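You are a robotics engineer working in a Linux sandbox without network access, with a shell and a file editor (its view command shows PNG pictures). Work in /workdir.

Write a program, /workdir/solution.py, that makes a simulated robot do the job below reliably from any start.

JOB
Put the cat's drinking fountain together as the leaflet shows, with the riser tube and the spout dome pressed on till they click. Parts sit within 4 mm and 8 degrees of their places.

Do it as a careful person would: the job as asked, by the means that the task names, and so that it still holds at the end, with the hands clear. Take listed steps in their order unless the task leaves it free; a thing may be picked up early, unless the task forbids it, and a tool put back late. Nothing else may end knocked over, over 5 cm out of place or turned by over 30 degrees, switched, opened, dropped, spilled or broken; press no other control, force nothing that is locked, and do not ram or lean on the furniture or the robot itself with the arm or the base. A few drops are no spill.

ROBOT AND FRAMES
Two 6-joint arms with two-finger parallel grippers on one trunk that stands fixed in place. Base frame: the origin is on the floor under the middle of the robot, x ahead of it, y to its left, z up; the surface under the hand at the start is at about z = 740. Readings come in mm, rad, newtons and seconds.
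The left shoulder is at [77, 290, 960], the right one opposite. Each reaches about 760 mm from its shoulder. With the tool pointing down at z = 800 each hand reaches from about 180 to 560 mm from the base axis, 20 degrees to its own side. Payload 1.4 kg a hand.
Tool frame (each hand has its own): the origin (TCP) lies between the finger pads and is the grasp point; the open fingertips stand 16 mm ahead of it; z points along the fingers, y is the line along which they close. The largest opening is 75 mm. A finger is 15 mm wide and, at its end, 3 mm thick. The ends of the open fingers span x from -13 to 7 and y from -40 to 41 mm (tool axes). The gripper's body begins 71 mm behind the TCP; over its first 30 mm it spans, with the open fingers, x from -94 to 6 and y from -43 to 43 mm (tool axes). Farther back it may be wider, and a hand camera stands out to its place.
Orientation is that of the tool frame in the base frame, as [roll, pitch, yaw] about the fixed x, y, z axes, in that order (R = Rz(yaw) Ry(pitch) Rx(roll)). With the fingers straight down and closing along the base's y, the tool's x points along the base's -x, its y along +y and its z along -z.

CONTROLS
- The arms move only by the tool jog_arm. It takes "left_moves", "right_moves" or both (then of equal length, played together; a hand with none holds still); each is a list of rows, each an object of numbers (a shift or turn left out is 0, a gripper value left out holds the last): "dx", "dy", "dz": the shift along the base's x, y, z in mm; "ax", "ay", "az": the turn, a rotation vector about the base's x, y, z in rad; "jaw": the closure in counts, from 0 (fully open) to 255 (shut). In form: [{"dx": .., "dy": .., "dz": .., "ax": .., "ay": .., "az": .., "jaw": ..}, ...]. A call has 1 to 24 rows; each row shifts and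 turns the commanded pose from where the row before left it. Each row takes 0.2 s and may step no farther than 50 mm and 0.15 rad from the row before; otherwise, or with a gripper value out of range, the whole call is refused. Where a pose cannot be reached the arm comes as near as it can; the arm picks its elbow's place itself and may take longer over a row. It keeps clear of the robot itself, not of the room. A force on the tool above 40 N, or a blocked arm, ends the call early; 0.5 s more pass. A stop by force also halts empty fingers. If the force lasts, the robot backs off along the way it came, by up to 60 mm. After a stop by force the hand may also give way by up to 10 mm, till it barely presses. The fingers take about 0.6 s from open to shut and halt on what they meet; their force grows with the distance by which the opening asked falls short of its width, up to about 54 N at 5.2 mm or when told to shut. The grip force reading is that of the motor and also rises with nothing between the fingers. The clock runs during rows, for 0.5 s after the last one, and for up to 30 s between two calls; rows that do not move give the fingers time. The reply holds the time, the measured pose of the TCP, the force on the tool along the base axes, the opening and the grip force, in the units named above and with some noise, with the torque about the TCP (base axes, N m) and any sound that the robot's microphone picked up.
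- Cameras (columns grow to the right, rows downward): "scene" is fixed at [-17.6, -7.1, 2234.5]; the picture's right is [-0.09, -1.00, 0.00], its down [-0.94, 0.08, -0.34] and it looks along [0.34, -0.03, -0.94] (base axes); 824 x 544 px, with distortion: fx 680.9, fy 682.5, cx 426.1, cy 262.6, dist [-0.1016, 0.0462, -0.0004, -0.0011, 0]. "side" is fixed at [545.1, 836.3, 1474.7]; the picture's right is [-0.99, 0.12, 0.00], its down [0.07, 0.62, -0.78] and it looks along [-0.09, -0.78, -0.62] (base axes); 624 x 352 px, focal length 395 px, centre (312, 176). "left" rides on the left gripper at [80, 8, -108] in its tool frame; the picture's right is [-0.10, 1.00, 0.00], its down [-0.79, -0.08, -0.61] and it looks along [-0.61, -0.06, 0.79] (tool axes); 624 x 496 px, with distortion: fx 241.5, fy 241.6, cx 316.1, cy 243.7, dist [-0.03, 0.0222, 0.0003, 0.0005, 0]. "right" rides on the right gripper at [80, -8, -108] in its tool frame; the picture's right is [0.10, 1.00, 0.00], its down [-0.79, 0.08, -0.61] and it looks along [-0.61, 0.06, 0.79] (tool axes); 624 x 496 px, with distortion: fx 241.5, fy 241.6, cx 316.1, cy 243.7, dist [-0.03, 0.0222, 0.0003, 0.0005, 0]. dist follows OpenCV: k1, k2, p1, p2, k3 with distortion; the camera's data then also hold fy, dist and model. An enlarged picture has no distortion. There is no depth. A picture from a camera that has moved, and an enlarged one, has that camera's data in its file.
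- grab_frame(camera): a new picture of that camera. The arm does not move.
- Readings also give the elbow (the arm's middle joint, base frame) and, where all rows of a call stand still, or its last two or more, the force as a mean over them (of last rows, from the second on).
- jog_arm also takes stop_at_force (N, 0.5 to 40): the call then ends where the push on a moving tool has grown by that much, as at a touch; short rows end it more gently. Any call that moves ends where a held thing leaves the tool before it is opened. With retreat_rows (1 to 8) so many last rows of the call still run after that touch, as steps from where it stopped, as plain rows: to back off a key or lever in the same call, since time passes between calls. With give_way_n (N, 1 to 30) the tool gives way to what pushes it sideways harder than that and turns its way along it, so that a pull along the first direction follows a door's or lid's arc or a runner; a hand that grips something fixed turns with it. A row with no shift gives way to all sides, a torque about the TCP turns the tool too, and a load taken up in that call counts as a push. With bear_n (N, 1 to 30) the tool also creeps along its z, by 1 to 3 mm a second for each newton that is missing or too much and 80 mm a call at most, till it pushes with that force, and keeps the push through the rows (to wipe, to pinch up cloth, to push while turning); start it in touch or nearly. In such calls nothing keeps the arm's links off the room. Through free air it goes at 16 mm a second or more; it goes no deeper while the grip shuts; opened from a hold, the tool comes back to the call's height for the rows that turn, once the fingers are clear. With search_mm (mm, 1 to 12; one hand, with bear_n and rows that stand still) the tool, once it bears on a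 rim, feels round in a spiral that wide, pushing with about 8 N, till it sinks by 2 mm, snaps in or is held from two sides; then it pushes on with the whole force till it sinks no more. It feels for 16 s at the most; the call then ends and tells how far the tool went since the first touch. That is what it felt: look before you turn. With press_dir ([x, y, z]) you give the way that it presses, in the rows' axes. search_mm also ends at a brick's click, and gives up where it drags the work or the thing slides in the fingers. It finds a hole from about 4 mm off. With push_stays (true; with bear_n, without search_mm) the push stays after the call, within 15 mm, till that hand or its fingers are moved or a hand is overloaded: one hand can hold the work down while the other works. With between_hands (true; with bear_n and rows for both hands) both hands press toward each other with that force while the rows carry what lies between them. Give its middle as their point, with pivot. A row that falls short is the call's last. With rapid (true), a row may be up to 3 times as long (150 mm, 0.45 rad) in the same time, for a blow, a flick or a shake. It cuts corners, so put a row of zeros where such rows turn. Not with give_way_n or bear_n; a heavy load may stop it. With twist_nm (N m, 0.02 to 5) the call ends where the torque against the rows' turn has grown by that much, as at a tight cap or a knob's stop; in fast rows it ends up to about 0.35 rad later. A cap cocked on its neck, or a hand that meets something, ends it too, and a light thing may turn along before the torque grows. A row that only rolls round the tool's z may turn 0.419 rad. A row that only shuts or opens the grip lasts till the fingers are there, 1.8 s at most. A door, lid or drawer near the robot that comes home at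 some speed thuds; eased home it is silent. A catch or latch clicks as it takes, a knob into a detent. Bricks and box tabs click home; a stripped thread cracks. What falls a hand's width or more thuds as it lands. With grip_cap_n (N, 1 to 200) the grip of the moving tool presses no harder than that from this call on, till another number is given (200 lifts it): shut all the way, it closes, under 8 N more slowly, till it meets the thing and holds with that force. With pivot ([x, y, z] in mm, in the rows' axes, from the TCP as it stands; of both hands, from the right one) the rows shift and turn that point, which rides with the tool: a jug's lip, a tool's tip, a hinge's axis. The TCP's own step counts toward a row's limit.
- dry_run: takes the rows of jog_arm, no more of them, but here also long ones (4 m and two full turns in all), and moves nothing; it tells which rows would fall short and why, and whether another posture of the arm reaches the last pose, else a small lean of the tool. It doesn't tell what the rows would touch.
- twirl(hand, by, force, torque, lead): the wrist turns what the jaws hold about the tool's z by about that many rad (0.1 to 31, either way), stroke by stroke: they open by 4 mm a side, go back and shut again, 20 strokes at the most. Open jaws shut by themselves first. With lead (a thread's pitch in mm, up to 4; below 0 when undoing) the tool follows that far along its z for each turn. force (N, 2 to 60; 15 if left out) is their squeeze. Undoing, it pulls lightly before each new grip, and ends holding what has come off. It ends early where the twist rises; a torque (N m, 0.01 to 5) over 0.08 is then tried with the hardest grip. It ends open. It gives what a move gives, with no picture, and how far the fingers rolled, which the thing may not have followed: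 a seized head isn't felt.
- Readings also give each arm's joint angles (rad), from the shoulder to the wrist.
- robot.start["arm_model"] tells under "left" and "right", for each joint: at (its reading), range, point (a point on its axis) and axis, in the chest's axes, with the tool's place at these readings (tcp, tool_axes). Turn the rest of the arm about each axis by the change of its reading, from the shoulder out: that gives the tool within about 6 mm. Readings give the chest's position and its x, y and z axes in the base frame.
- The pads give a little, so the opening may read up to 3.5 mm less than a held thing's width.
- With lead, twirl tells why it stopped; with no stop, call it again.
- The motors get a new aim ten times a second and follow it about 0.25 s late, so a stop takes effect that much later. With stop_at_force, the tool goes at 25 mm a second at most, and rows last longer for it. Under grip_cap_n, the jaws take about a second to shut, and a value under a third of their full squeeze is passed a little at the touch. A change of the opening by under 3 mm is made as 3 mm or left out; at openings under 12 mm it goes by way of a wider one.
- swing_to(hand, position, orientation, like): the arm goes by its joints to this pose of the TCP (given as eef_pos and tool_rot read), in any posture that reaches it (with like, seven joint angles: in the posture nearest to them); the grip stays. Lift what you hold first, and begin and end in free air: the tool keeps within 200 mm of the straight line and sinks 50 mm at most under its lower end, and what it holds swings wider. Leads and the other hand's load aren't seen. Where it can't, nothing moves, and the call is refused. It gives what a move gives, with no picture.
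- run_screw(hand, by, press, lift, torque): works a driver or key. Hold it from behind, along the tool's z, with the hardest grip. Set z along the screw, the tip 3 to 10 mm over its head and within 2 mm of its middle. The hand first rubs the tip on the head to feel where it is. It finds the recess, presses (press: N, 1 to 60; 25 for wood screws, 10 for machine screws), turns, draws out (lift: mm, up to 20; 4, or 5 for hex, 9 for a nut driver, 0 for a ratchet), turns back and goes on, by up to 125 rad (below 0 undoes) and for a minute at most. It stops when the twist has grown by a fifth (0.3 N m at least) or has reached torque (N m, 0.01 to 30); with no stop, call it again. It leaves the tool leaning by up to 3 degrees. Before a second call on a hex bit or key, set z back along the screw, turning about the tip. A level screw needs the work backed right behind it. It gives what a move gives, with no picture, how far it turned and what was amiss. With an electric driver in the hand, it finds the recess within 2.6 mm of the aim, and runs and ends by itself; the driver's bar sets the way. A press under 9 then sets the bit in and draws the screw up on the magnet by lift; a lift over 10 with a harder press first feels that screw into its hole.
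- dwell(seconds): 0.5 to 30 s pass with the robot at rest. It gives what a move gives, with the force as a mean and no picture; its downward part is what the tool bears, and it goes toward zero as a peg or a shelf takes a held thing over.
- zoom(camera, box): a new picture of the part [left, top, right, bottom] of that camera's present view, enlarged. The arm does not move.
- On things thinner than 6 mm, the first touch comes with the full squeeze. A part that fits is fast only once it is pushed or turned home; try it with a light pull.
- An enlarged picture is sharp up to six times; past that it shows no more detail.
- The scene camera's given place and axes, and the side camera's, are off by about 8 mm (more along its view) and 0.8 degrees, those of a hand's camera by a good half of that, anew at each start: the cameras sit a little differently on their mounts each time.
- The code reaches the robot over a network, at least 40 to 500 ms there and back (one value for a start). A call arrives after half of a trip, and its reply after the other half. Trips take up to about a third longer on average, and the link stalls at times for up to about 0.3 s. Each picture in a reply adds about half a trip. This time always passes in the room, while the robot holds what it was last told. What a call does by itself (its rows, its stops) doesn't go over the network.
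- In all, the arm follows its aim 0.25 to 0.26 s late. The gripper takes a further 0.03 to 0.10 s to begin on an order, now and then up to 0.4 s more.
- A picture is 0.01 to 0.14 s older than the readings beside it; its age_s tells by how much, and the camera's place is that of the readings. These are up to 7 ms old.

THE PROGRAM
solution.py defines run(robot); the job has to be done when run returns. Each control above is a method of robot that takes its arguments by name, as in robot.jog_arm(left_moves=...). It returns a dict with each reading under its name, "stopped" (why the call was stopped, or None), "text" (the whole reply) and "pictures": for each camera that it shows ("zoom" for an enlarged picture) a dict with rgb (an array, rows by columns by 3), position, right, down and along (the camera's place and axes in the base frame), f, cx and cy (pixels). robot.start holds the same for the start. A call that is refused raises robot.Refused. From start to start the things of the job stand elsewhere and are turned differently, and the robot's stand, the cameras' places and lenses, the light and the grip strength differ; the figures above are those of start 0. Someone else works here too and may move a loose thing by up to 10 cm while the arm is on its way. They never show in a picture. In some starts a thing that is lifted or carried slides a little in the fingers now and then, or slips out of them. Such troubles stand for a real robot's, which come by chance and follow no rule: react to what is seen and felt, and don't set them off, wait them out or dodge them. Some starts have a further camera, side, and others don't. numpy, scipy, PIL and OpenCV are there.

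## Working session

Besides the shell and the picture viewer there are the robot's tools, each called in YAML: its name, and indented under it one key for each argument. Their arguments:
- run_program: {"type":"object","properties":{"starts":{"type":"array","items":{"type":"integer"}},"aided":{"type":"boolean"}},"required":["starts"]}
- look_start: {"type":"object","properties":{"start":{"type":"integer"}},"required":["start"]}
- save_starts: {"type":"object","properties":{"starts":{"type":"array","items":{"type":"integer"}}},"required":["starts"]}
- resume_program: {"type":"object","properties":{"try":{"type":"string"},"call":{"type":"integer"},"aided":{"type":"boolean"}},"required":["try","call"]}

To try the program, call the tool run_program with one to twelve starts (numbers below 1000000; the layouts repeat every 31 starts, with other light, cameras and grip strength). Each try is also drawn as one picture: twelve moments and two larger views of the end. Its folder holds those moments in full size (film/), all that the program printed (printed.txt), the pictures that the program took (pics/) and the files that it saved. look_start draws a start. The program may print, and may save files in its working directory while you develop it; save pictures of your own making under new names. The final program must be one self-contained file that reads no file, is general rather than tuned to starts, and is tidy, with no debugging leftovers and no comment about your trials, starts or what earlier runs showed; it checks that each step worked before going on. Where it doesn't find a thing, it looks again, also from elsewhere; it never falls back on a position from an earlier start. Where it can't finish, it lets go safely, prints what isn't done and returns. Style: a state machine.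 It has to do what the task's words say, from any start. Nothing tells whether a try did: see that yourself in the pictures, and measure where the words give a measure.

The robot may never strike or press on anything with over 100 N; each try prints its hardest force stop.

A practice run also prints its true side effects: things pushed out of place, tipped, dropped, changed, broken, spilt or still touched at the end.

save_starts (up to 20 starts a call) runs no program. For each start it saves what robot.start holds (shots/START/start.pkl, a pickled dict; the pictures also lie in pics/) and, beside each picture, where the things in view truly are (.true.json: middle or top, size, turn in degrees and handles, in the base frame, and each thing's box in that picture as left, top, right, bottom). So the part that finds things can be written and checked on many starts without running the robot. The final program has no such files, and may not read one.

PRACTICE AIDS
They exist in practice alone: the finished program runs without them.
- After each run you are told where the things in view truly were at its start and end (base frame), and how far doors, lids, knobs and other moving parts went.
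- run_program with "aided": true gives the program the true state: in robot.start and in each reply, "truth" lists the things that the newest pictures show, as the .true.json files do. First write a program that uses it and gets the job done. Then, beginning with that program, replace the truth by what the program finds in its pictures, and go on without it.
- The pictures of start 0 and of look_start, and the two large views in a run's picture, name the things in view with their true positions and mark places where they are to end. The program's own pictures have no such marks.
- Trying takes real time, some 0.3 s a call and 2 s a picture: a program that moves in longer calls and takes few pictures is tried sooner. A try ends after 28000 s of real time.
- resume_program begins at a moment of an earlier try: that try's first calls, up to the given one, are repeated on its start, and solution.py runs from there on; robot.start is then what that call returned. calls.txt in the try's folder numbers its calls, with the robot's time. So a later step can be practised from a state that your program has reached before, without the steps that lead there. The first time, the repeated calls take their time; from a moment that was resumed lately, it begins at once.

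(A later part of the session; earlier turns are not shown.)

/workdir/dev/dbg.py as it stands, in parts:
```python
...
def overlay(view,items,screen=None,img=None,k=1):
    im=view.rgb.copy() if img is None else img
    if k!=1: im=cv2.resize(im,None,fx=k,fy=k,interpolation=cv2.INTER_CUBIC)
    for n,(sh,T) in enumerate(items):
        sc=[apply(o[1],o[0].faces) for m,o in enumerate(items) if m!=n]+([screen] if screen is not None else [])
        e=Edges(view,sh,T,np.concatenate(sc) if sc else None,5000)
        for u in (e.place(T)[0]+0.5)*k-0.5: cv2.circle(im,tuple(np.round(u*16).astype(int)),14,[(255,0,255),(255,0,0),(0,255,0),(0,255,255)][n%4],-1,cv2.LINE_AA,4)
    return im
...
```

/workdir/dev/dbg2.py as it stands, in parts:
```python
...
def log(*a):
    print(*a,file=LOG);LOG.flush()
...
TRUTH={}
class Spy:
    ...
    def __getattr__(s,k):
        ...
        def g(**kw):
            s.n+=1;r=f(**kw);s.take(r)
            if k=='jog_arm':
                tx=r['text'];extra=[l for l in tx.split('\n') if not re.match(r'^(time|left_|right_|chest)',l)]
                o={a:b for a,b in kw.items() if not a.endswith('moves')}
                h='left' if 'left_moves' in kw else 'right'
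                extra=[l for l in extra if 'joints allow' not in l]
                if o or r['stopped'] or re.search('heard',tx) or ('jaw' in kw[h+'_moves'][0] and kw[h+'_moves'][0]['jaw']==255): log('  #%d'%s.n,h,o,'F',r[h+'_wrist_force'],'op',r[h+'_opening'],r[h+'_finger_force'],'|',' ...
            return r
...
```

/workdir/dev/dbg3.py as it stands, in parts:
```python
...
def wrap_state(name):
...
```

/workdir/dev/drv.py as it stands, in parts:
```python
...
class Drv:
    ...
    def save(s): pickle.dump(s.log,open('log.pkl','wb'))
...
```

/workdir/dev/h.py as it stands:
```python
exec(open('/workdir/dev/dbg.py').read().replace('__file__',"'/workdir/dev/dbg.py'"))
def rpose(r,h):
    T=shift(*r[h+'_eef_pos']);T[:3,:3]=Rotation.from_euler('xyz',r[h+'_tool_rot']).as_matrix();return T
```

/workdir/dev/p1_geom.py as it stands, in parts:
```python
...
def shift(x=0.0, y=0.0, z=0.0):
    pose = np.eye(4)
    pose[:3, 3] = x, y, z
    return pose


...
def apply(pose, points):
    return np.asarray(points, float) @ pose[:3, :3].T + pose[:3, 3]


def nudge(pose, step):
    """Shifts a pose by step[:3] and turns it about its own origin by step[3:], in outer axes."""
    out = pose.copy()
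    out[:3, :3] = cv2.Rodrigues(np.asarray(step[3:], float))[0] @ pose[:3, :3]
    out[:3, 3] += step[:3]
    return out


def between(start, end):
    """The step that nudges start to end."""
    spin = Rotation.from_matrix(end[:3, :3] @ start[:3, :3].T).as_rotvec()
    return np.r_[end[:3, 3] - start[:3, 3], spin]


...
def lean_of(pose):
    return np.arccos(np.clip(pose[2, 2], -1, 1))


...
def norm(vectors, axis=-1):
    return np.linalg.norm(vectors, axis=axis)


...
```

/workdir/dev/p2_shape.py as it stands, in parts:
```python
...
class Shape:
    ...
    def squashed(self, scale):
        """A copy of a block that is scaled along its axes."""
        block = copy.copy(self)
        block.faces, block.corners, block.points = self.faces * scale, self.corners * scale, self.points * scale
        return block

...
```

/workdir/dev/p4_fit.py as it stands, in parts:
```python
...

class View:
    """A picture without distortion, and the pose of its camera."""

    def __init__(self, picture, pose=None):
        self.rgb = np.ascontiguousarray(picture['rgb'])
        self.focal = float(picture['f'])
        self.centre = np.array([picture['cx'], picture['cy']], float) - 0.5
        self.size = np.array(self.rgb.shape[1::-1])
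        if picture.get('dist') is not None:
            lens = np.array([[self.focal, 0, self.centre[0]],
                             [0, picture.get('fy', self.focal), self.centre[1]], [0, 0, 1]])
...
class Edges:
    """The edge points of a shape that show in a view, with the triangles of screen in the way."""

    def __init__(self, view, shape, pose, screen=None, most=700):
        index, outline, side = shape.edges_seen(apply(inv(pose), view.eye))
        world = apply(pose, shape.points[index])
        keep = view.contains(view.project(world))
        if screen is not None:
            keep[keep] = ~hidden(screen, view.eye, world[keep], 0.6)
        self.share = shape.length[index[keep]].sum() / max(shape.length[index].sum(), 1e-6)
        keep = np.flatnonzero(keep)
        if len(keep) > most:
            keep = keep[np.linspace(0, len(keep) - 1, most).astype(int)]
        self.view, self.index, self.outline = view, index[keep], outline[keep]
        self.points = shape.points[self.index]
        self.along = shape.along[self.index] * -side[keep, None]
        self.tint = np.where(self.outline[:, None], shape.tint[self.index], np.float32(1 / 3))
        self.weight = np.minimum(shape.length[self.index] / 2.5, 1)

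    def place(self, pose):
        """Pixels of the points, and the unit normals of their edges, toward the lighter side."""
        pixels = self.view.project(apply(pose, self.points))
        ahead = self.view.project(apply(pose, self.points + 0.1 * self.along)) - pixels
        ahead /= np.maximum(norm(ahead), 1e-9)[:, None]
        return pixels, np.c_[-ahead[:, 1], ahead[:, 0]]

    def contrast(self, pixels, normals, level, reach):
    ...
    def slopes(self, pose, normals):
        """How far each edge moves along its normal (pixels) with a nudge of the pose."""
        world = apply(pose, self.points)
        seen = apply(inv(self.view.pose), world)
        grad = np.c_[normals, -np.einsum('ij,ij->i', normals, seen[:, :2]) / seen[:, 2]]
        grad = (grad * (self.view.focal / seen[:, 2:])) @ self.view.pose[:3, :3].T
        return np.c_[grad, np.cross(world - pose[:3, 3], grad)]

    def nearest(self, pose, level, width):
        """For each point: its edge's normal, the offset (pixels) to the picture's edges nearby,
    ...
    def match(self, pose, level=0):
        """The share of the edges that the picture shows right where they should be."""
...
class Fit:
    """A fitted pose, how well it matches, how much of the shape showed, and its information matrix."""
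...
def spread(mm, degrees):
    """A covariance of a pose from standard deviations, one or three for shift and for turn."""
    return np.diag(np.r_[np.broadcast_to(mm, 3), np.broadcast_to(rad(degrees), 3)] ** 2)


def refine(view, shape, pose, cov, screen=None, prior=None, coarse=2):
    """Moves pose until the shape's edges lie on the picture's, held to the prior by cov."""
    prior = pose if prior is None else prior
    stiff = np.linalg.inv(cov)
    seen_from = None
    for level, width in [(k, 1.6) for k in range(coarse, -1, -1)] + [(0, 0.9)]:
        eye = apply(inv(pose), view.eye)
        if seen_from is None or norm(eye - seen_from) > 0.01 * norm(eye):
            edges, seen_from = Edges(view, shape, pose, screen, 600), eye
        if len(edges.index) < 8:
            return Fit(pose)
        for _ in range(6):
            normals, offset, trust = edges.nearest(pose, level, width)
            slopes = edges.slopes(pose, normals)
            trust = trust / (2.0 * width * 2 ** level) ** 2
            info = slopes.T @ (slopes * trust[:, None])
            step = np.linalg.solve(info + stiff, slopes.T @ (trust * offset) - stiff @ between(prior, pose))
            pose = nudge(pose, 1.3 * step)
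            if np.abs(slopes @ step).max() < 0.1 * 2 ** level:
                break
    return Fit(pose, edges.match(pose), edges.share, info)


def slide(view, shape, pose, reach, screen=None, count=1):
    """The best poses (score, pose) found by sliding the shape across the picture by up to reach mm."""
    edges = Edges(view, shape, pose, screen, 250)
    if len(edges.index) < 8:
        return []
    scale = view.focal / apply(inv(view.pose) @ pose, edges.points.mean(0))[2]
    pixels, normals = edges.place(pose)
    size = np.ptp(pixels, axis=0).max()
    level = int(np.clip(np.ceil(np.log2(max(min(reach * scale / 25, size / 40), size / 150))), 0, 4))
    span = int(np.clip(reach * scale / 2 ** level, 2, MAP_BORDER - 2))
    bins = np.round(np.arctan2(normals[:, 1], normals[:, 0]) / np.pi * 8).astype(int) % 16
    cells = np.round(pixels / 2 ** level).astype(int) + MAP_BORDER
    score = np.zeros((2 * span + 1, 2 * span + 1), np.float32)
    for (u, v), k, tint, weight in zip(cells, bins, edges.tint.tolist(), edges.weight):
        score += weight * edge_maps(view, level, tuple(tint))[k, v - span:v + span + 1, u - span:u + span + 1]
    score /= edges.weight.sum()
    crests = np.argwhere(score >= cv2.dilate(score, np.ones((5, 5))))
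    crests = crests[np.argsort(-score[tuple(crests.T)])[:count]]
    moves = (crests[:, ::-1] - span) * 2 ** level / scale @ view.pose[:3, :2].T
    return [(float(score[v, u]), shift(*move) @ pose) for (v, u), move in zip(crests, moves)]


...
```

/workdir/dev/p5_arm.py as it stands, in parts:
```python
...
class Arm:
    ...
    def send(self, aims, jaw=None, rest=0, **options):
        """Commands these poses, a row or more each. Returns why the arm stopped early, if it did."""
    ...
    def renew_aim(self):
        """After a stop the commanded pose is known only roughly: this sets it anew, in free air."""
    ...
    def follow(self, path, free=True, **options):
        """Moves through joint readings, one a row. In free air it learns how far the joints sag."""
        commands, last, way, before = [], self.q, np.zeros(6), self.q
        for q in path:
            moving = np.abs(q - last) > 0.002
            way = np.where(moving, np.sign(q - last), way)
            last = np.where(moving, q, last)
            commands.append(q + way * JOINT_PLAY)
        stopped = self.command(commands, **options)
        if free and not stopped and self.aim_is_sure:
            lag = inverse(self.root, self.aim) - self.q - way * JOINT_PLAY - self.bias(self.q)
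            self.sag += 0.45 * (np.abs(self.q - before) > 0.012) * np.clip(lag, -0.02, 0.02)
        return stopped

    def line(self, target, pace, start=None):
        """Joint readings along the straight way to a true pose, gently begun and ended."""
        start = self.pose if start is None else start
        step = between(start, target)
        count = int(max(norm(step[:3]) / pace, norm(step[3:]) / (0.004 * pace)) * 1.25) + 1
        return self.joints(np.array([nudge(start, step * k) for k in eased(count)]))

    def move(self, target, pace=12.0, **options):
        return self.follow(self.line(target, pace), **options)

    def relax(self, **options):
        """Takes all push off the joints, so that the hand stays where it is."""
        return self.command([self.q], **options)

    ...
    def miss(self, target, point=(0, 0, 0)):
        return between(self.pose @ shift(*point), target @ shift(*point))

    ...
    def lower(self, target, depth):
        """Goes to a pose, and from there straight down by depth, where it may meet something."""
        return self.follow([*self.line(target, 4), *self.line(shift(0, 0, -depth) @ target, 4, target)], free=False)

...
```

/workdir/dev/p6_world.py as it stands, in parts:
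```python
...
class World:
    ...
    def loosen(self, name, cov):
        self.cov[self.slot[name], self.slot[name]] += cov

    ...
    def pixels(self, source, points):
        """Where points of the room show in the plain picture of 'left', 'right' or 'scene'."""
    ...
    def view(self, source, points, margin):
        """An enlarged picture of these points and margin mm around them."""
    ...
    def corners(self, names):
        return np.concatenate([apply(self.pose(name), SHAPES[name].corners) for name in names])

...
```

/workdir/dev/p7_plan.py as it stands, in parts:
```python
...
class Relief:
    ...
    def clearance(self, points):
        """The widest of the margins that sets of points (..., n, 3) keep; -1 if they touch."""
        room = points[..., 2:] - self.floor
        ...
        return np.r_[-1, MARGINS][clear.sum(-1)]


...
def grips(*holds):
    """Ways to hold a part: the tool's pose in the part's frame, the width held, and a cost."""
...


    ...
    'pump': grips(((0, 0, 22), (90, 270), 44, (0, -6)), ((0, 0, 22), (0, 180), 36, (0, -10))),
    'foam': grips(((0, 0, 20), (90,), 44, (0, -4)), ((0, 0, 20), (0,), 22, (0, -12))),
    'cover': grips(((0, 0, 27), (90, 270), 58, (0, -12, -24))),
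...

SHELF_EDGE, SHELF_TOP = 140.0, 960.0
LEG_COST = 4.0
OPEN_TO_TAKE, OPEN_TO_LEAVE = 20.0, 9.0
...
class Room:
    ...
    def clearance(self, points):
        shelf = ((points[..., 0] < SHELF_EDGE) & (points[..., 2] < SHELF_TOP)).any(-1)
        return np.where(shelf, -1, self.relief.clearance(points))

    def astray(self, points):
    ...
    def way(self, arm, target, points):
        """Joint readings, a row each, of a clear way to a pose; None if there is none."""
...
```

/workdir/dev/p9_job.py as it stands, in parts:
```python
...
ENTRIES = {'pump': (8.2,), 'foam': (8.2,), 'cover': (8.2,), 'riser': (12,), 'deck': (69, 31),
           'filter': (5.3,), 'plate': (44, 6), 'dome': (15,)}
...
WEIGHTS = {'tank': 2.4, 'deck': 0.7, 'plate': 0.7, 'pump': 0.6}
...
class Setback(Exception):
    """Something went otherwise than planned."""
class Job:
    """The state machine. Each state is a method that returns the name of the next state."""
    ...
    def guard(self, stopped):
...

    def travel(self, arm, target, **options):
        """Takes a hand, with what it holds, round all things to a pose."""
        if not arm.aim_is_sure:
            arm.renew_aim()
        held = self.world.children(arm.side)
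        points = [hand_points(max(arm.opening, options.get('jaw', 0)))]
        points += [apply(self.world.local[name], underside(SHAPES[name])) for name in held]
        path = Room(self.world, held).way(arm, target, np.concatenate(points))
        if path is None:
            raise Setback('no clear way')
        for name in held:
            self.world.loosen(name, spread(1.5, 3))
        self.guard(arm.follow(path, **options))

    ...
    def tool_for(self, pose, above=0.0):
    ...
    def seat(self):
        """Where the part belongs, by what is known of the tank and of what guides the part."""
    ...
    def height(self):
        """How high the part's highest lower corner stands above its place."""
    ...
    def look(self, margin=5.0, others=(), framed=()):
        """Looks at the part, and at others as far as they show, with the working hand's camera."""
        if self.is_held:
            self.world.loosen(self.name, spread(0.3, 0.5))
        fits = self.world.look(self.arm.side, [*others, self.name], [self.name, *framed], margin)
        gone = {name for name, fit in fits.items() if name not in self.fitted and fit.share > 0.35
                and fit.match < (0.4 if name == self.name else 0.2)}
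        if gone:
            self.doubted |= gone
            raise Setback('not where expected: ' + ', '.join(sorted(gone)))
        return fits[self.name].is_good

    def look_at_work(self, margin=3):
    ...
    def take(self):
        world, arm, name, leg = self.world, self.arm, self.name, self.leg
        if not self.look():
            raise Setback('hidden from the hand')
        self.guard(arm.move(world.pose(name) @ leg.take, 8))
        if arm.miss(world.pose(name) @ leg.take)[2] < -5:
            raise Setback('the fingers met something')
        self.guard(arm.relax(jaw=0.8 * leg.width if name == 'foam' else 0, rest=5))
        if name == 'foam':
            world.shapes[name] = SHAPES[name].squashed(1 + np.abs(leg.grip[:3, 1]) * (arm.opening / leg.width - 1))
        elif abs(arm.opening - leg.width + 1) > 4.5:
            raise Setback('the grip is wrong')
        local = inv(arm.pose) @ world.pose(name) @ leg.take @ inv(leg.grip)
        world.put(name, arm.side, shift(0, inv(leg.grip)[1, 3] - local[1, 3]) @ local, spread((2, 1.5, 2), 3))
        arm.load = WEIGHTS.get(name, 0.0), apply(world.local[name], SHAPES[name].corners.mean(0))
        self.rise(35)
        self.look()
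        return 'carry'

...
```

```bash
cd /workdir; python - <<'E'
import re
p='dev/p4_fit.py';s=open(p).read()
s=s.replace('''    """The edge points of a shape that show in a view, with the triangles of screen in the way."""
''','''    """The edge points of a shape that show in a view, with the triangles of screen in the way.
    Blur and light move an outline in or out: swell is by how many pixels."""
''')
s=s.replace('''        self.weight = np.minimum(shape.length[self.index] / 2.5, 1)
''','''        self.weight = np.minimum(shape.length[self.index] / 2.5, 1)
        self.swell = 0.0
''')
s=s.replace('''        return pixels, np.c_[-ahead[:, 1], ahead[:, 0]]
''','''        normals = np.c_[-ahead[:, 1], ahead[:, 0]]
        return pixels - normals * (self.swell * self.outline)[:, None], normals
''')
s=s.replace('''        return np.c_[grad, np.cross(world - pose[:3, 3], grad)]
''','''        return np.c_[grad, np.cross(world - pose[:3, 3], grad), -1.0 * self.outline]
''')
s=s.replace('''        """How far each edge moves along its normal (pixels) with a nudge of the pose."""''','''        """How far each edge moves along its normal (pixels) with a nudge of the pose, and with swell."""''')
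a=s.index('def refine(');b=s.index('def slide(')
s=s[:a]+'''def refine(view, shape, pose, cov, screen=None, prior=None, coarse=2):
    """Moves pose until the shape's edges lie on the picture's, held to the prior by cov."""
    prior = pose if prior is None else prior
    scale = view.focal / norm(apply(pose, shape.corners.mean(0)) - view.eye)
    stiff = np.diag(np.r_[np.zeros(6), (SWELL * scale) ** -2])
    stiff[:6, :6] = np.linalg.inv(cov)
    seen_from, swell = None, 0.0
    for level, width in [(k, 1.6) for k in range(coarse, -1, -1)] + [(0, 0.9)]:
        eye = apply(inv(pose), view.eye)
        if seen_from is None or norm(eye - seen_from) > 0.01 * norm(eye):
            edges, seen_from = Edges(view, shape, pose, screen, 600), eye
            edges.swell = swell
        if len(edges.index) < 8:
            return Fit(pose)
        for _ in range(6):
            normals, offset, trust = edges.nearest(pose, level, width)
            slopes = edges.slopes(pose, normals)
            trust = trust / ((2.0 * width * 2 ** level) ** 2 + (EDGE_BIAS * scale) ** 2 * trust.sum())
            info = slopes.T @ (slopes * trust[:, None])
            step = np.linalg.solve(info + stiff, slopes.T @ (trust * offset) - stiff @ np.r_[between(prior, pose), swell])
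            pose = nudge(pose, 1.3 * step[:6])
            edges.swell = swell = swell + 1.3 * step[6]
            if np.abs(slopes @ step).max() < 0.1 * 2 ** level:
                break
    info = info[:6, :6] - np.outer(info[6, :6], info[6, :6]) / (info[6, 6] + stiff[6, 6])
    fit = Fit(pose, edges.match(pose), edges.share, info)
    fit.swell = swell / scale
    return fit


'''+s[b:]
s=s.replace('''

class View:''','''
SWELL, EDGE_BIAS = 0.25, 0.04


class View:''',1)
open(p,'w').write(s)
E
cat > /tmp/t3.py <<'E'
exec(open('/workdir/dev/h.py').read())
run='/workdir/runs/019_start18'
zs=[int(l.split()[0]) for l in open(run+'/calls.txt') if 'zoom' in l];fs=sorted(glob.glob(run+'/pics/*_zoom.png'))
F=dict(zip(zs,fs))
def load(n,name):
    name,source,cam,prior,cov,sd,scr,fp,f,c=pickle.load(open(run+'/ov/%03d_%s.pkl'%(n,name),'rb'))
    pic=json.load(open(F[n][:-3]+'json'));pic['rgb']=np.array(Image.open(F[n]).convert('RGB'))
    return View(pic,cam),prior,cov,scr.astype(float),fp
fm=lambda v:np.array2string(np.r_[v[:3],deg(v[3:])],precision=1,floatmode='fixed')
if __name__=='__main__':
  for n,name in [(13,'tank'),(31,'pump'),(35,'pump'),(37,'pump'),(39,'pump'),(37,'tank'),(39,'tank'),(64,'foam'),(192,'foam'),(213,'cover'),(217,'cover'),(220,'cover'),(222,'cover'),(222,'tank'),(286,'riser'),(290,'riser'),(293,'cover')]:
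    v,prior,cov,scr,fp=load(n,name)
    for SWELL in(0.001,0.5):
        f=refine(v,SHAPES[name],fp,spread(3,4),scr,fp,1)
        print(n,name,SWELL,'m %.2f swell %.2f'%(f.match,f.swell),fm(between(fp,f.pose)),'lean %.1f'%deg(lean_of(f.pose)),'sd',fm(np.sqrt(np.diag(np.linalg.inv(f.info+np.linalg.inv(spread(3,4)))))))
E
OMP_NUM_THREADS=1 python /tmp/t3.py
```

```text
13 tank 0.001 m 0.80 swell 0.00 [ 0.0  0.0  0.1  0.0 -0.0 -0.0] lean 0.3 sd [0.1 0.1 0.2 0.1 0.1 0.1]
13 tank 0.5 m 0.80 swell 0.10 [ 0.1 -0.1 -0.1 -0.1 -0.0 -0.0] lean 0.4 sd [0.1 0.2 0.3 0.1 0.1 0.1]
31 pump 0.001 m 0.60 swell -0.00 [ 0.3 -0.2  0.2 -0.1 -0.3 -0.2] lean 0.6 sd [0.5 0.4 0.4 0.6 0.7 0.5]
31 pump 0.5 m 0.60 swell -0.07 [ 0.3 -0.2  0.4 -0.0 -0.1 -0.1] lean 0.4 sd [0.5 0.4 0.5 0.6 0.8 0.5]
35 pump 0.001 m 0.73 swell -0.00 [-0.1  0.1 -0.1  0.0  0.0  0.0] lean 2.3 sd [0.4 0.3 0.3 0.5 0.5 0.4]
35 pump 0.5 m 0.73 swell -0.02 [-0.1  0.1 -0.0  0.1  0.1 -0.0] lean 2.3 sd [0.5 0.3 0.4 0.5 0.5 0.4]
37 pump 0.001 m 0.86 swell 0.00 [-0.1  0.0 -0.1 -0.0  0.0  0.0] lean 0.4 sd [0.7 0.6 0.6 0.9 0.9 0.8]
37 pump 0.5 m 0.86 swell 0.01 [-0.1  0.1 -0.1 -0.0  0.0  0.0] lean 0.4 sd [0.8 0.7 0.8 0.9 0.9 0.8]
39 pump 0.001 m 0.81 swell -0.00 [ 0.0  0.0 -0.0  0.0  0.0 -0.0] lean 0.2 sd [0.4 0.3 0.4 0.5 0.5 0.5]
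39 pump 0.5 m 0.81 swell -0.01 [ 0.0 -0.0  0.0  0.0 -0.0 -0.0] lean 0.2 sd [0.5 0.4 0.5 0.5 0.5 0.5]
37 tank 0.001 m 0.81 swell 0.00 [-0.0  0.0  0.0 -0.0  0.0  0.0] lean 0.4 sd [0.2 0.2 0.2 0.2 0.3 0.1]
37 tank 0.5 m 0.81 swell 0.03 [-0.0  0.0 -0.0 -0.0  0.0 -0.0] lean 0.4 sd [0.2 0.2 0.3 0.2 0.3 0.1]
39 tank 0.001 m 0.57 swell -0.00 [-0.1  0.1 -0.0 -0.0  0.1  0.0] lean 0.4 sd [0.3 0.3 0.4 0.5 0.5 0.2]
39 tank 0.5 m 0.57 swell -0.02 [-0.1  0.1 -0.0 -0.0  0.1  0.0] lean 0.4 sd [0.3 0.3 0.4 0.5 0.5 0.2]
64 foam 0.001 m 0.56 swell -0.00 [ 0.0  0.1  0.1  0.7 -0.4 -0.0] lean 1.2 sd [0.2 0.2 0.3 0.6 0.5 0.5]
64 foam 0.5 m 0.62 swell -0.22 [-0.6 -0.7  1.2  0.1 -0.1  0.0] lean 0.5 sd [0.4 0.4 0.6 0.8 0.6 0.5]
192 foam 0.001 m 0.45 swell -0.00 [ 0.1 -0.0  0.1  0.3 -0.2 -0.2] lean 0.7 sd [0.2 0.2 0.3 0.6 0.5 0.5]
192 foam 0.5 m 0.46 swell -0.14 [ 0.1 -0.6  0.8 -0.1 -0.2 -0.2] lean 0.6 sd [0.2 0.7 0.8 0.7 0.5 0.5]
213 cover 0.001 m 0.74 swell -0.00 [ 0.0  0.0  0.0  0.0 -0.1  0.0] lean 0.6 sd [0.1 0.2 0.3 0.2 0.2 0.2]
213 cover 0.5 m 0.75 swell -0.45 [-0.0 -0.8  1.5 -0.5  0.2  0.1] lean 0.3 sd [0.1 0.4 0.7 0.3 0.3 0.2]
217 cover 0.001 m 0.57 swell -0.00 [-0.0 -0.0  0.0 -0.0  0.0 -0.0] lean 2.2 sd [0.2 0.2 0.2 0.3 0.4 0.2]
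217 cover 0.5 m 0.61 swell -0.38 [ 0.1 -0.6  1.1 -0.2 -0.0  0.1] lean 2.2 sd [0.2 0.5 0.9 0.3 0.4 0.2]
220 cover 0.001 m 0.70 swell 0.00 [-0.1 -0.1 -0.1 -0.1  0.1 -0.1] lean 0.5 sd [0.4 0.4 0.4 0.5 0.5 0.4]
220 cover 0.5 m 0.70 swell 0.01 [-0.0 -0.1 -0.1 -0.1  0.1 -0.1] lean 0.5 sd [0.5 0.6 1.1 0.6 0.6 0.4]
222 cover 0.001 m 0.67 swell -0.00 [ 0.0  0.1  0.1  0.1 -0.1  0.0] lean 0.8 sd [0.3 0.4 0.3 0.4 0.4 0.3]
222 cover 0.5 m 0.67 swell -0.18 [-0.1  0.3  0.5  0.2 -0.0  0.1] lean 0.7 sd [0.4 0.5 0.9 0.5 0.4 0.3]
222 tank 0.001 m 0.79 swell 0.00 [ 0.0  0.0  0.0 -0.0  0.0 -0.0] lean 0.2 sd [0.2 0.2 0.3 0.3 0.3 0.1]
222 tank 0.5 m 0.79 swell 0.13 [ 0.1 -0.0  0.0 -0.0 -0.1 -0.0] lean 0.1 sd [0.2 0.2 0.3 0.3 0.3 0.1]
286 riser 0.001 m 0.72 swell -0.00 [-0.0  0.1  0.2 -0.1 -0.0  0.2] lean 0.4 sd [0.1 0.5 0.8 0.3 0.1 3.8]
286 riser 0.5 m 0.72 swell -0.03 [-0.0  0.2  0.5 -0.1 -0.0  0.0] lean 0.4 sd [0.2 0.7 1.2 0.3 0.1 3.9]
290 riser 0.001 m 0.69 swell 0.00 [-0.0  0.0  0.0 -0.0 -0.0 -0.3] lean 0.1 sd [0.2 0.5 0.8 0.5 0.2 3.9]
290 riser 0.5 m 0.69 swell 0.04 [ 0.0 -0.2 -0.2  0.0  0.0 -0.0] lean 0.1 sd [0.2 0.8 1.1 0.5 0.2 3.9]
293 cover 0.001 m 0.68 swell -0.00 [ 0.1  0.3  0.0  0.3 -0.1 -0.1] lean 0.5 sd [0.6 0.6 1.0 1.0 0.9 0.6]
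293 cover 0.5 m 0.68 swell -0.08 [-0.0  0.2  0.3  0.3 -0.1 -0.1] lean 0.5 sd [0.8 0.7 1.7 1.0 1.0 0.6]
```

```bash
cd /workdir; cat > /tmp/t4.py <<'E'
__name__='x';exec(open('/tmp/t3.py').read())
ims=[]
for n,name in [(35,'pump'),(217,'cover')]:
    v,prior,cov,scr,fp=load(n,name)
    f=refine(v,SHAPES[name],prior,spread((3,3,.5),(0.1,0.1,3)),scr,prior,2)
    print(f.match,fm(between(fp,f.pose)),deg(lean_of(f.pose)))
    ims.append(np.hstack([overlay(v,[(SHAPES[name],fp)],scr),overlay(v,[(SHAPES[name],f.pose)],scr)]))
Image.fromarray(np.vstack(ims)).save('/tmp/m.png')
E
OMP_NUM_THREADS=1 python /tmp/t4.py
```

```text
0.6976328231777301 [-0.4  0.4 -0.2  1.4  2.0 -0.3] 0.046932501579294336
0.4620399773661682 [ 1.0  0.9 -1.1  0.9 -1.7 -0.2] 0.4412276044032932
```

View /tmp/m.png

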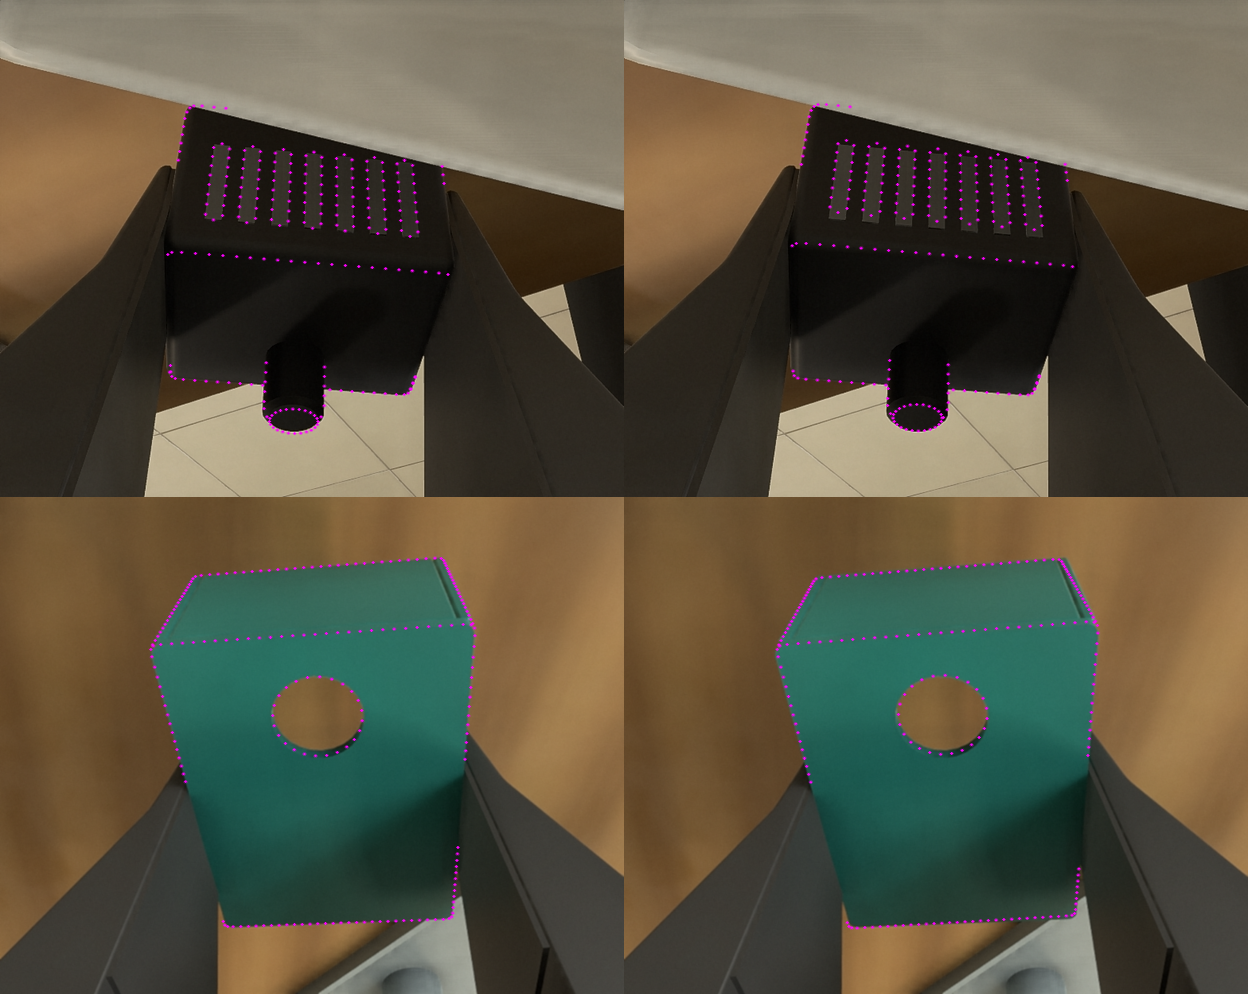

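```bash
cd /workdir; python - <<'E'
p='dev/p4_fit.py';s=open(p).read()
s=s.replace('''    """The edge points of a shape that show in a view, with the triangles of screen in the way.
    Blur and light move an outline in or out: swell is by how many pixels."""
''','''    """The edge points of a shape that show in a view, with the triangles of screen in the way."""
''')
s=s.replace('''        self.swell = 0.0
''','')
s=s.replace('''        normals = np.c_[-ahead[:, 1], ahead[:, 0]]
        return pixels - normals * (self.swell * self.outline)[:, None], normals
''','''        return pixels, np.c_[-ahead[:, 1], ahead[:, 0]]
''')
s=s.replace(', -1.0 * self.outline]',']').replace(', and with swell.','.')
a=s.index('def refine(');b=s.index('def slide(')
s=s[:a]+'''def refine(view, shape, pose, cov, screen=None, prior=None, coarse=2):
    """Moves pose until the shape's edges lie on the picture's, held to the prior by cov."""
    prior = pose if prior is None else prior
    bias = EDGE_BIAS * view.focal / norm(apply(pose, shape.corners.mean(0)) - view.eye)
    stiff = np.linalg.inv(cov)
    seen_from = None
    for level, width in [(k, 1.6) for k in range(coarse, -1, -1)] + [(0, 0.9)]:
        eye = apply(inv(pose), view.eye)
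        if seen_from is None or norm(eye - seen_from) > 0.01 * norm(eye):
            edges, seen_from = Edges(view, shape, pose, screen, 600), eye
        if len(edges.index) < 8:
            return Fit(pose)
        for _ in range(6):
            normals, offset, trust = edges.nearest(pose, level, width)
            slopes = edges.slopes(pose, normals)
            trust = trust / ((2.0 * width * 2 ** level) ** 2 + bias ** 2 * trust.sum())
            info = slopes.T @ (slopes * trust[:, None])
            step = np.linalg.solve(info + stiff, slopes.T @ (trust * offset) - stiff @ between(prior, pose))
            pose = nudge(pose, 1.3 * step)
            if np.abs(slopes @ step).max() < 0.1 * 2 ** level:
                break
    return Fit(pose, edges.match(pose), edges.share, info)


'''+s[b:]
s=s.replace('SWELL, EDGE_BIAS = 0.25, 0.04','EDGE_BIAS = 0.03  # mm: the error of a shape\'s edges that no number of points averages out')
open(p,'w').write(s)

p='dev/p7_plan.py';s=open(p).read()
s=s.replace('SHELF_EDGE, SHELF_TOP = 140.0, 960.0\n','')
s=s.replace('''        shelf = ((points[..., 0] < SHELF_EDGE) & (points[..., 2] < SHELF_TOP)).any(-1)
        return np.where(shelf, -1, self.relief.clearance(points))
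''','''        x, y, z = np.moveaxis(points, -1, 0)
        trunk = ((x < 178) & (z < 880)) | ((x < 140) & (z < 960))
        shoulders = (np.hypot(x - 77, np.abs(y) - 290) < 85) & (z < 1015)
        return np.where((trunk | shoulders).any(-1), -1, self.relief.clearance(points))
''')
s=s.replace("'foam': grips(((0, 0, 20), (90,), 44, (0, -4)), ((0, 0, 20), (0,), 22, (0, -12))),","'foam': grips(((0, 0, 20), (90,), 44, (0, -4)), ((0, 0, 20), (0,), 22, (0,))),")
open(p,'w').write(s)

p='dev/p5_arm.py';s=open(p).read()
s=s.replace('''            self.sag += 0.45''','''            if np.abs(lag).max() > 0.09:
                self.aim, self.aim_is_sure = self.read, False
                return 'the arm fell short'
            self.sag += 0.45''')
open(p,'w').write(s)

p='dev/p9_job.py';s=open(p).read()
a=s.index("        self.guard(arm.relax(jaw=0.8");b=s.index("        arm.load = WEIGHTS")
s=s[:a]+'''        self.look()
        self.guard(arm.relax(jaw=0, rest=5))
        if name == 'foam':
            world.shapes[name] = SHAPES[name].squashed(1 + np.abs(leg.grip[:3, 1]) * ((arm.opening + 0.7) / leg.width - 1))
        elif abs(arm.opening - leg.width + 1) > 4.5:
            raise Setback('the grip is wrong')
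        local = inv(arm.pose) @ world.pose(name) @ leg.take @ inv(leg.grip)
        world.put(name, arm.side, shift(0, inv(leg.grip)[1, 3] - local[1, 3]) @ local, spread((1.5, 1, 1), 1.5))
'''+s[b:]
s=s.replace("world.loosen(name, spread(1.5, 3))","world.loosen(name, spread(0.5, 1))").replace("self.world.loosen(self.name, spread(0.3, 0.5))","self.world.loosen(self.name, spread(0.2, 0.3))")
open(p,'w').write(s)

p='dev/dbg2.py';s=open(p).read()
s=s.replace("if o or r['stopped'] or re.search('heard',tx)","if o or extra or r['stopped'] or re.search('heard',tx)")
open(p,'w').write(s)
E
cat > dev/e1.py <<'E'
import os
def to_fit(job,name):
    state='prepare'
    while state!='fit':
        if state=='choose' and job.tank_is_set: job.name,job.goal=name,None;state='plan'
        state=getattr(job,state)()
def exp_seek(job,name):
    to_fit(job,name);arm=job.arm;entry=ENTRIES[name][0];rng=np.random.default_rng(2);w=job.world
    hows=('peck','tilt','builtin') if name!='foam' else ('peck','tilt')
    for trial in range(21):
        how=hows[trial%len(hows)]
        if trial%len(hows)==0: a=rng.uniform(0,6.28);off=shift(1.7*np.cos(a),1.7*np.sin(a),0)
        for _ in range(2):
            arm.move(off@job.tool_for(job.seat(),entry+9),8);job.look_at_work()
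        point=apply(w.local[name],job.guide);t0=w.robot.t;hs=[];k=0
        if how=='builtin':
            arm.lower(off@job.tool_for(job.seat(),entry+2),7)
            if job.height()>entry-4:
                st=arm.send([],rest=2,bear_n=5,search_mm=10,press_dir=[0,0,-1]);arm.aim=arm.read;arm.aim_is_sure=False
        elif how=='peck':
            for k in range(14):
                d=0.65*np.sqrt(k)*np.array([np.cos(2.4*k),np.sin(2.4*k)])
                T=shift(*d)@off@job.tool_for(job.seat(),entry+2.5)
                arm.lower(T,10);m=-arm.miss(job.tool_for(job.seat()),point);hs.append('%.1f,%.1f>%.1f,%.1f|%.1f'%(*(d+off[:2,3]),m[0],m[1],job.height()))
                if job.height()<entry-4: break
        else:
            for k in range(3):
                half=SHAPES[name].corners.max(0)[:2];sg=np.array([(1,1),(-1,-1),(1,-1)][k]);u=sg/half;u=u/norm(u)
                ang=7/(2*(u@(sg*half)));side=1 if name=='cover' else -1
                def P(d,h,f):
                    T=job.seat()@shift(*(side*sg*d),0)@shift(*(sg*half),entry+h)@nudge(np.eye(4),np.r_[0,0,0,-u[1]*ang*f,u[0]*ang*f,0])@shift(*(-sg*half),0)
                    return off@job.tool_for(T)
                arm.move(P(3,4,1),6)
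                stops=[P(3,-3,1),P(-3,-4,1),P(-4,-12,0.3),P(0,-13,0)];path=[];last=None
                for S in stops: path+=list(arm.line(S,3,last));last=S
                arm.follow(path,free=False);hs.append(round(job.height(),1))
                if job.height()<entry-4: break
                arm.move(job.tool_for(job.seat(),entry+9),8,free=False);job.look_at_work()
        t1=w.robot.t;job.look_at_work()
        log('TRIAL',trial,how,'off',off[:2,3].round(1),'k',k,hs,'h %.1f'%job.height(),'true z',TRUTH[name]['foot_top_z'],'tank',TRUTH['tank']['centre'],TRUTH['tank']['yaw'],'t %.0f'%(t1-t0),'F',arm.force)
        arm.move(job.tool_for(job.seat(),entry+20),8,free=False)
        if not arm.aim_is_sure: arm.renew_aim()
def experiment(robot):
    Job.survey=truth_survey
    for n in STATES:
        if hasattr(Job,n): wrap_state(n)
    job=Job(Spy(robot));n=int(os.getcwd().split('start')[-1])
    try: exp_seek(job,'cover' if n==18 else 'pump')
    except Exception:
        import traceback;log(traceback.format_exc());print(traceback.format_exc()[-600:])
E
```

```text
(no output)
```

run_program:
  starts: [18,6]
  aided: true

```text
start 18: the program ran to its end; ended at 56 s after 32 calls; force stops 0; side effects: cat hood is still touched; picture: runs/022_start18/film.png
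truly, at the start (base frame, mm): fountain tank middle [418.0, 46.0, 782.0], turned -6.0 degrees; fountain pump middle [263.0, 89.0, 763.0], turned 64.0 degrees; foam block middle [401.0, 217.0, 755.0], turned -34.0 degrees; pump cover middle [507.0, 228.0, 760.0], turned -149.0 degrees; filter deck middle [420.0, 402.0, 752.0], turned -125.0 degrees; carbon filter middle [256.0, 244.0, 749.0], turned -164.0 degrees; drinking plate middle [450.0, -341.0, 754.0], turned -62.0 degrees; riser tube middle [256.0, -257.0, 790.0], turned -114.0 degrees; spout dome middle [414.0, -118.0, 757.0], turned 105.0 degrees; drying stand middle [240.0, -294.0, 753.0], turned -114.0 degrees
truly, at the end (base frame, mm): fountain tank middle [424.0, 25.0, 782.0], turned 75.0 degrees; fountain pump middle [263.0, 89.0, 763.0], turned 64.0 degrees; foam block middle [401.0, 217.0, 755.0], turned -34.0 degrees; pump cover middle [508.0, 228.0, 760.0], turned -150.0 degrees; filter deck middle [420.0, 402.0, 752.0], turned -125.0 degrees; carbon filter middle [256.0, 244.0, 749.0], turned -164.0 degrees; drinking plate middle [450.0, -341.0, 754.0], turned -62.0 degrees; riser tube middle [256.0, -257.0, 790.0], turned -114.0 degrees; spout dome middle [414.0, -118.0, 757.0], turned 105.0 degrees; drying stand middle [240.0, -294.0, 753.0], turned -114.0 degrees; leaflet middle [714.0, -8.0, 873.0], turned -81.0 degrees
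Traceback (most recent call last):
  File "<string>", line 48, in experiment
  File "<string>", line 8, in exp_seek
  File "<string>", line 6, in to_fit
  File "<string>", line 33, in g
  File "/workdir/dev/p9_job.py", line 182, in take
    raise Setback('the fingers met something')
<run_path>.Setback: the fingers met something

start 6: the program ran to its end; ended at 508 s after 288 calls; force stops 0; side effects: cat pump is still touched; picture: runs/022_start6/film.png
truly, at the start (base frame, mm): fountain tank middle [408.0, 69.0, 782.0], turned 176.0 degrees; fountain pump middle [282.0, 197.0, 763.0], turned -6.0 degrees; foam block middle [416.0, 215.0, 755.0], turned -98.0 degrees; pump cover middle [337.0, 427.0, 760.0], turned 165.0 degrees; filter deck middle [531.0, 376.0, 752.0], turned 155.0 degrees; carbon filter middle [378.0, 571.0, 749.0], turned -174.0 degrees; drinking plate middle [619.0, -219.0, 754.0], turned 106.0 degrees; riser tube middle [412.0, -215.0, 790.0], turned -111.0 degrees; spout dome middle [309.0, -207.0, 757.0], turned 87.0 degrees; drying stand middle [398.0, -252.0, 753.0], turned -111.0 degrees
truly, at the end (base frame, mm): fountain tank middle [396.0, 31.0, 782.0], turned 118.0 degrees; fountain pump middle [373.0, 19.0, 795.0], turned 118.0 degrees; foam block middle [416.0, 215.0, 755.0], turned -98.0 degrees; pump cover middle [337.0, 427.0, 760.0], turned 165.0 degrees; filter deck middle [531.0, 376.0, 752.0], turned 155.0 degrees; carbon filter middle [378.0, 571.0, 749.0], turned -174.0 degrees; drinking plate middle [619.0, -219.0, 754.0], turned 106.0 degrees; riser tube middle [412.0, -215.0, 790.0], turned -111.0 degrees; spout dome middle [309.0, -207.0, 757.0], turned 87.0 degrees; drying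 stand middle [398.0, -252.0, 753.0], turned -111.0 degrees; leaflet middle [786.0, 198.0, 873.0], turned -87.0 degrees
```

```bash
cd /workdir; tail -22 runs/022_start18/log.txt | cut -c1-220; grep TRIAL runs/022_start6/log.txt | cut -c1-420
```

```text
  #26 see left dome m=0.87 sh=1.00 d=[ 0.3  0.8  0.5  0.0  0.1 -0.2] sd=[1.4 1.3 1.3 0.3 0.4 0.5] 0.2s
  #26 see left tank m=0.71 sh=0.75 d=[-2.1 -0.4  2.1  0.5  0.2  0.1] sd=[1.8 1.7 1.4 0.3 0.4 2.0] 0.2s
== #26 t=43 real=69 plan cover 
== #26 t=43 real=69 approach cover 
  #29 see left foam m=0.76 sh=1.00 d=[ 3.0  6.5 -1.3  1.0  0.1  2.4] sd=[6.1 7.9 5.6 1.5 1.5 2.5] 0.2s
  #29 see left deck m=0.46 sh=0.17 d=[ 0.1  1.3  0.7  0.2 -0.0  0.2] sd=[5.6 4.1 3.4 1.0 0.9 2.3] 0.5s
  #29 see left filter m=0.92 sh=0.41 d=[-2.1 -0.1 -0.0  0.2  0.2 -0.1] sd=[3.8 4.5 2.6 0.9 0.9 2.2] 0.1s
  #29 see left cover m=0.67 sh=1.00 d=[ 2.8  1.7  0.1 -0.0  0.1  0.5] sd=[3.6 3.8 1.8 0.7 0.5 2.1] 0.1s
  #30 move l [  2.0   4.1 -31.7   0.9   0.6   0.8] -> [-0.9 -2.4  0.0 -0.4  0.2 -0.2] F [-0.9 -0.9 -0.2] calls 1 
== #30 t=54 real=84 take cover true c=[507.0, 228.0, 760.0] yaw=-149.0 tilt=0 z=[740.0, 780.0] | est [508.9 228.9 740. ] yaw -148.7 lean 0.0
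  #31 see left cover m=0.75 sh=0.99 d=[ 0.3  1.5  0.0  0.0 -0.1 -0.1] sd=[1.0 2.3 1.4 0.5 0.5 0.5] 0.2s
  #32 move l [ -1.8  -1.3 -29.4  -0.5   0.1  -0.4] -> [-2.0  0.3 -6.7 -0.0  0.1  0.3] F [0.9 0.9 3.6] calls 1 
!! setback the fingers met something
Traceback (most recent call last):
  File "<string>", line 48, in experiment
  File "<string>", line 8, in exp_seek
  File "<string>", line 6, in to_fit
  File "<string>", line 33, in g
  File "/workdir/dev/p9_job.py", line 182, in take
    raise Setback('the fingers met something')
<run_path>.Setback: the fingers met something

TRIAL 0 peck off [-0.1  1.7] k 13 ['-0.1,1.7>1.1,1.3|7.1', '-0.6,2.1>0.0,2.1|7.3', '-0.0,0.8>1.7,-1.9|7.7', '0.6,2.6>0.9,2.3|7.2', '-1.4,1.5>-0.6,-0.1|7.3', '1.1,0.9>4.2,0.2|7.6', '-0.5,3.2>1.1,1.6|7.3', '-0.9,0.2>1.5,-2.2|7.6', '1.6,2.3>3.9,0.8|7.6', '-1.9,2.4>-1.0,1.0|7.1', '0.7,-0.2>2.4,-0.7|7.3', '0.5,3.8>2.0,2.4|7.3', '-2.1,0.6>-1.4,1.1|7.3', '2.2,1.2>4.8,-0.4|7.6'] h 8.5 true z [753.0, 800.0] tank [399.0, 24.0,
TRIAL 1 tilt off [-0.1  1.7] k 0 [np.float64(-1.4)] h -0.6 true z [744.0, 791.0] tank [399.0, 24.0, 782.0] 120.0 t 7 F [-2.3  2.2  1.3]
TRIAL 2 builtin off [-0.1  1.7] k 0 [] h 8.1 true z [750.0, 799.0] tank [399.0, 24.0, 782.0] 120.0 t 19 F [2.3 0.7 6. ]
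TRIAL 3 peck off [-0.5  1.6] k 8 ['-0.5,1.6>-3.1,1.1|7.3', '-1.0,2.1>-2.2,2.2|7.3', '-0.4,0.7>-1.8,0.6|7.5', '0.2,2.5>0.7,1.4|7.7', '-1.8,1.4>-2.5,-0.1|7.6', '0.7,0.8>-0.4,2.0|7.1', '-0.9,3.2>-1.1,2.7|7.4', '-1.3,0.1>-1.8,-2.7|6.6', '1.2,2.3>-0.1,0.9|2.6'] h 3.7 true z [747.0, 796.0] tank [397.0, 23.0, 782.0] 120.0 t 17 F [-0.8 -0.8 -0.4]
TRIAL 4 tilt off [-0.5  1.6] k 0 [np.float64(-0.7)] h -0.2 true z [744.0, 792.0] tank [397.0, 23.0, 782.0] 120.0 t 7 F [-1.   1.7  0.6]
TRIAL 5 builtin off [-0.5  1.6] k 0 [] h 3.3 true z [744.0, 795.0] tank [397.0, 28.0, 782.0] 119.0 t 20 F [-0.4  0.4  2.1]
TRIAL 6 peck off [ 0.7 -1.6] k 9 ['0.7,-1.6>0.2,-2.4|6.7', '0.2,-1.1>3.3,-1.9|6.8', '0.7,-2.5>0.9,-5.1|7.7', '1.3,-0.7>2.9,-1.7|6.8', '-0.6,-1.8>1.2,-3.8|7.0', '1.9,-2.3>4.7,-3.1|7.8', '0.2,-0.0>-0.1,-2.4|7.0', '-0.1,-3.1>2.4,-6.1|7.7', '2.4,-0.9>3.5,-3.0|7.0', '-1.1,-0.8>0.0,-0.8|2.4'] h 3.1 true z [748.0, 794.0] tank [397.0, 27.0, 782.0] 119.0 t 18 F [1.1 0.2 0.2]
TRIAL 7 tilt off [ 0.7 -1.6] k 0 [np.float64(-1.1)] h -0.6 true z [744.0, 791.0] tank [397.0, 27.0, 782.0] 119.0 t 7 F [-1.6  1.2  0.9]
TRIAL 8 builtin off [ 0.7 -1.6] k 0 [] h 11.0 true z [749.0, 800.0] tank [397.0, 27.0, 782.0] 119.0 t 19 F [-1.  -0.2  2.4]
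TRIAL 9 peck off [1.4 0.9] k 1 ['1.4,0.9>1.5,0.6|6.8', '0.9,1.4>0.3,0.5|2.7'] h 3.9 true z [748.0, 795.0] tank [397.0, 28.0, 782.0] 119.0 t 4 F [ 0.4  0.5 -0.2]
TRIAL 10 tilt off [1.4 0.9] k 0 [np.float64(-0.4)] h -0.1 true z [744.0, 791.0] tank [397.0, 28.0, 782.0] 119.0 t 7 F [-1.1  1.7  0.5]
TRIAL 11 builtin off [1.4 0.9] k 0 [] h 13.0 true z [753.0, 801.0] tank [397.0, 28.0, 782.0] 119.0 t 19 F [-2.3  1.   3.8]
TRIAL 12 peck off [-1.4 -1. ] k 13 ['-1.4,-1.0>-1.8,-1.1|8.0', '-1.9,-0.6>-2.2,-1.3|8.0', '-1.3,-1.9>-2.7,-2.0|8.0', '-0.7,-0.1>-1.5,0.7|7.7', '-2.7,-1.2>-3.6,-1.5|7.7', '-0.2,-1.8>3.1,-2.6|7.5', '-1.8,0.5>1.8,-2.9|7.7', '-2.2,-2.5>1.3,-4.8|7.8', '0.4,-0.4>2.9,-2.2|7.3', '-3.2,-0.3>0.1,-0.9|7.5', '-0.5,-2.9>0.4,-5.7|8.6', '-0.7,1.1>0.4,-0.4|8.0', '-3.3,-2.1>-4.6,-1.7|7.9', '0.9,-1.5>4.3,-2.9|7.4'] h 8.1 true z [752.0
TRIAL 13 tilt off [-1.4 -1. ] k 1 [np.float64(7.1), np.float64(3.1)] h 4.2 true z [748.0, 796.0] tank [397.0, 28.0, 782.0] 119.0 t 15 F [ 1.5  0.3 -0.9]
TRIAL 14 builtin off [-1.4 -1. ] k 0 [] h 9.4 true z [752.0, 801.0] tank [397.0, 28.0, 782.0] 119.0 t 19 F [-1.  -0.7  3.4]
TRIAL 15 peck off [-0.2 -1.7] k 13 ['-0.2,-1.7>0.8,-1.9|7.1', '-0.7,-1.2>-0.5,-1.1|6.7', '-0.2,-2.6>0.6,-3.4|7.4', '0.5,-0.8>2.0,-0.9|7.1', '-1.5,-1.9>-0.1,-2.5|7.0', '1.0,-2.5>3.3,-3.1|8.4', '-0.6,-0.1>0.0,0.2|7.1', '-1.0,-3.2>-1.4,-3.7|8.2', '1.5,-1.1>4.0,-1.2|8.3', '-2.0,-0.9>-0.9,-1.6|7.1', '0.6,-3.5>1.2,-2.9|8.1', '0.4,0.4>-1.6,1.2|8.0', '-2.2,-2.8>-2.5,-1.7|8.0', '2.1,-2.2>2.5,-3.3|7.1'] h 7.9 true z [751.0, 79
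TRIAL 16 tilt off [-0.2 -1.7] k 2 [np.float64(7.3), np.float64(8.4), np.float64(-1.7)] h -0.2 true z [744.0, 791.0] tank [396.0, 27.0, 782.0] 119.0 t 24 F [-1.8  1.8  1.8]
TRIAL 17 builtin off [-0.2 -1.7] k 0 [] h 1.0 true z [744.0, 792.0] tank [396.0, 28.0, 782.0] 119.0 t 14 F [-0.9  0.4  0. ]
TRIAL 18 peck off [0.6 1.6] k 13 ['0.6,1.6>0.2,2.3|7.6', '0.2,2.0>0.5,1.9|7.6', '0.7,0.7>2.2,0.8|8.0', '1.3,2.5>1.9,2.0|8.1', '-0.6,1.3>0.3,1.7|7.8', '1.9,0.8>1.7,1.3|7.8', '0.2,3.1>2.2,1.9|8.0', '-0.1,0.0>1.0,0.6|8.0', '2.4,2.2>2.0,1.8|7.9', '-1.2,2.3>-0.8,2.1|7.9', '1.5,-0.3>3.0,-0.8|8.0', '1.3,3.6>0.2,4.6|7.6', '-1.3,0.4>-1.8,2.0|7.8', '2.9,1.1>5.9,1.0|7.9'] h 8.9 true z [753.0, 800.0] tank [396.0, 28.0, 782.0] 11
TRIAL 19 tilt off [0.6 1.6] k 0 [np.float64(-1.7)] h -0.6 true z [744.0, 791.0] tank [396.0, 28.0, 782.0] 119.0 t 7 F [-1.8  0.9  0.9]
TRIAL 20 builtin off [0.6 1.6] k 0 [] h 2.1 true z [744.0, 794.0] tank [396.0, 31.0, 782.0] 118.0 t 19 F [0.2 0.  0.4]
```

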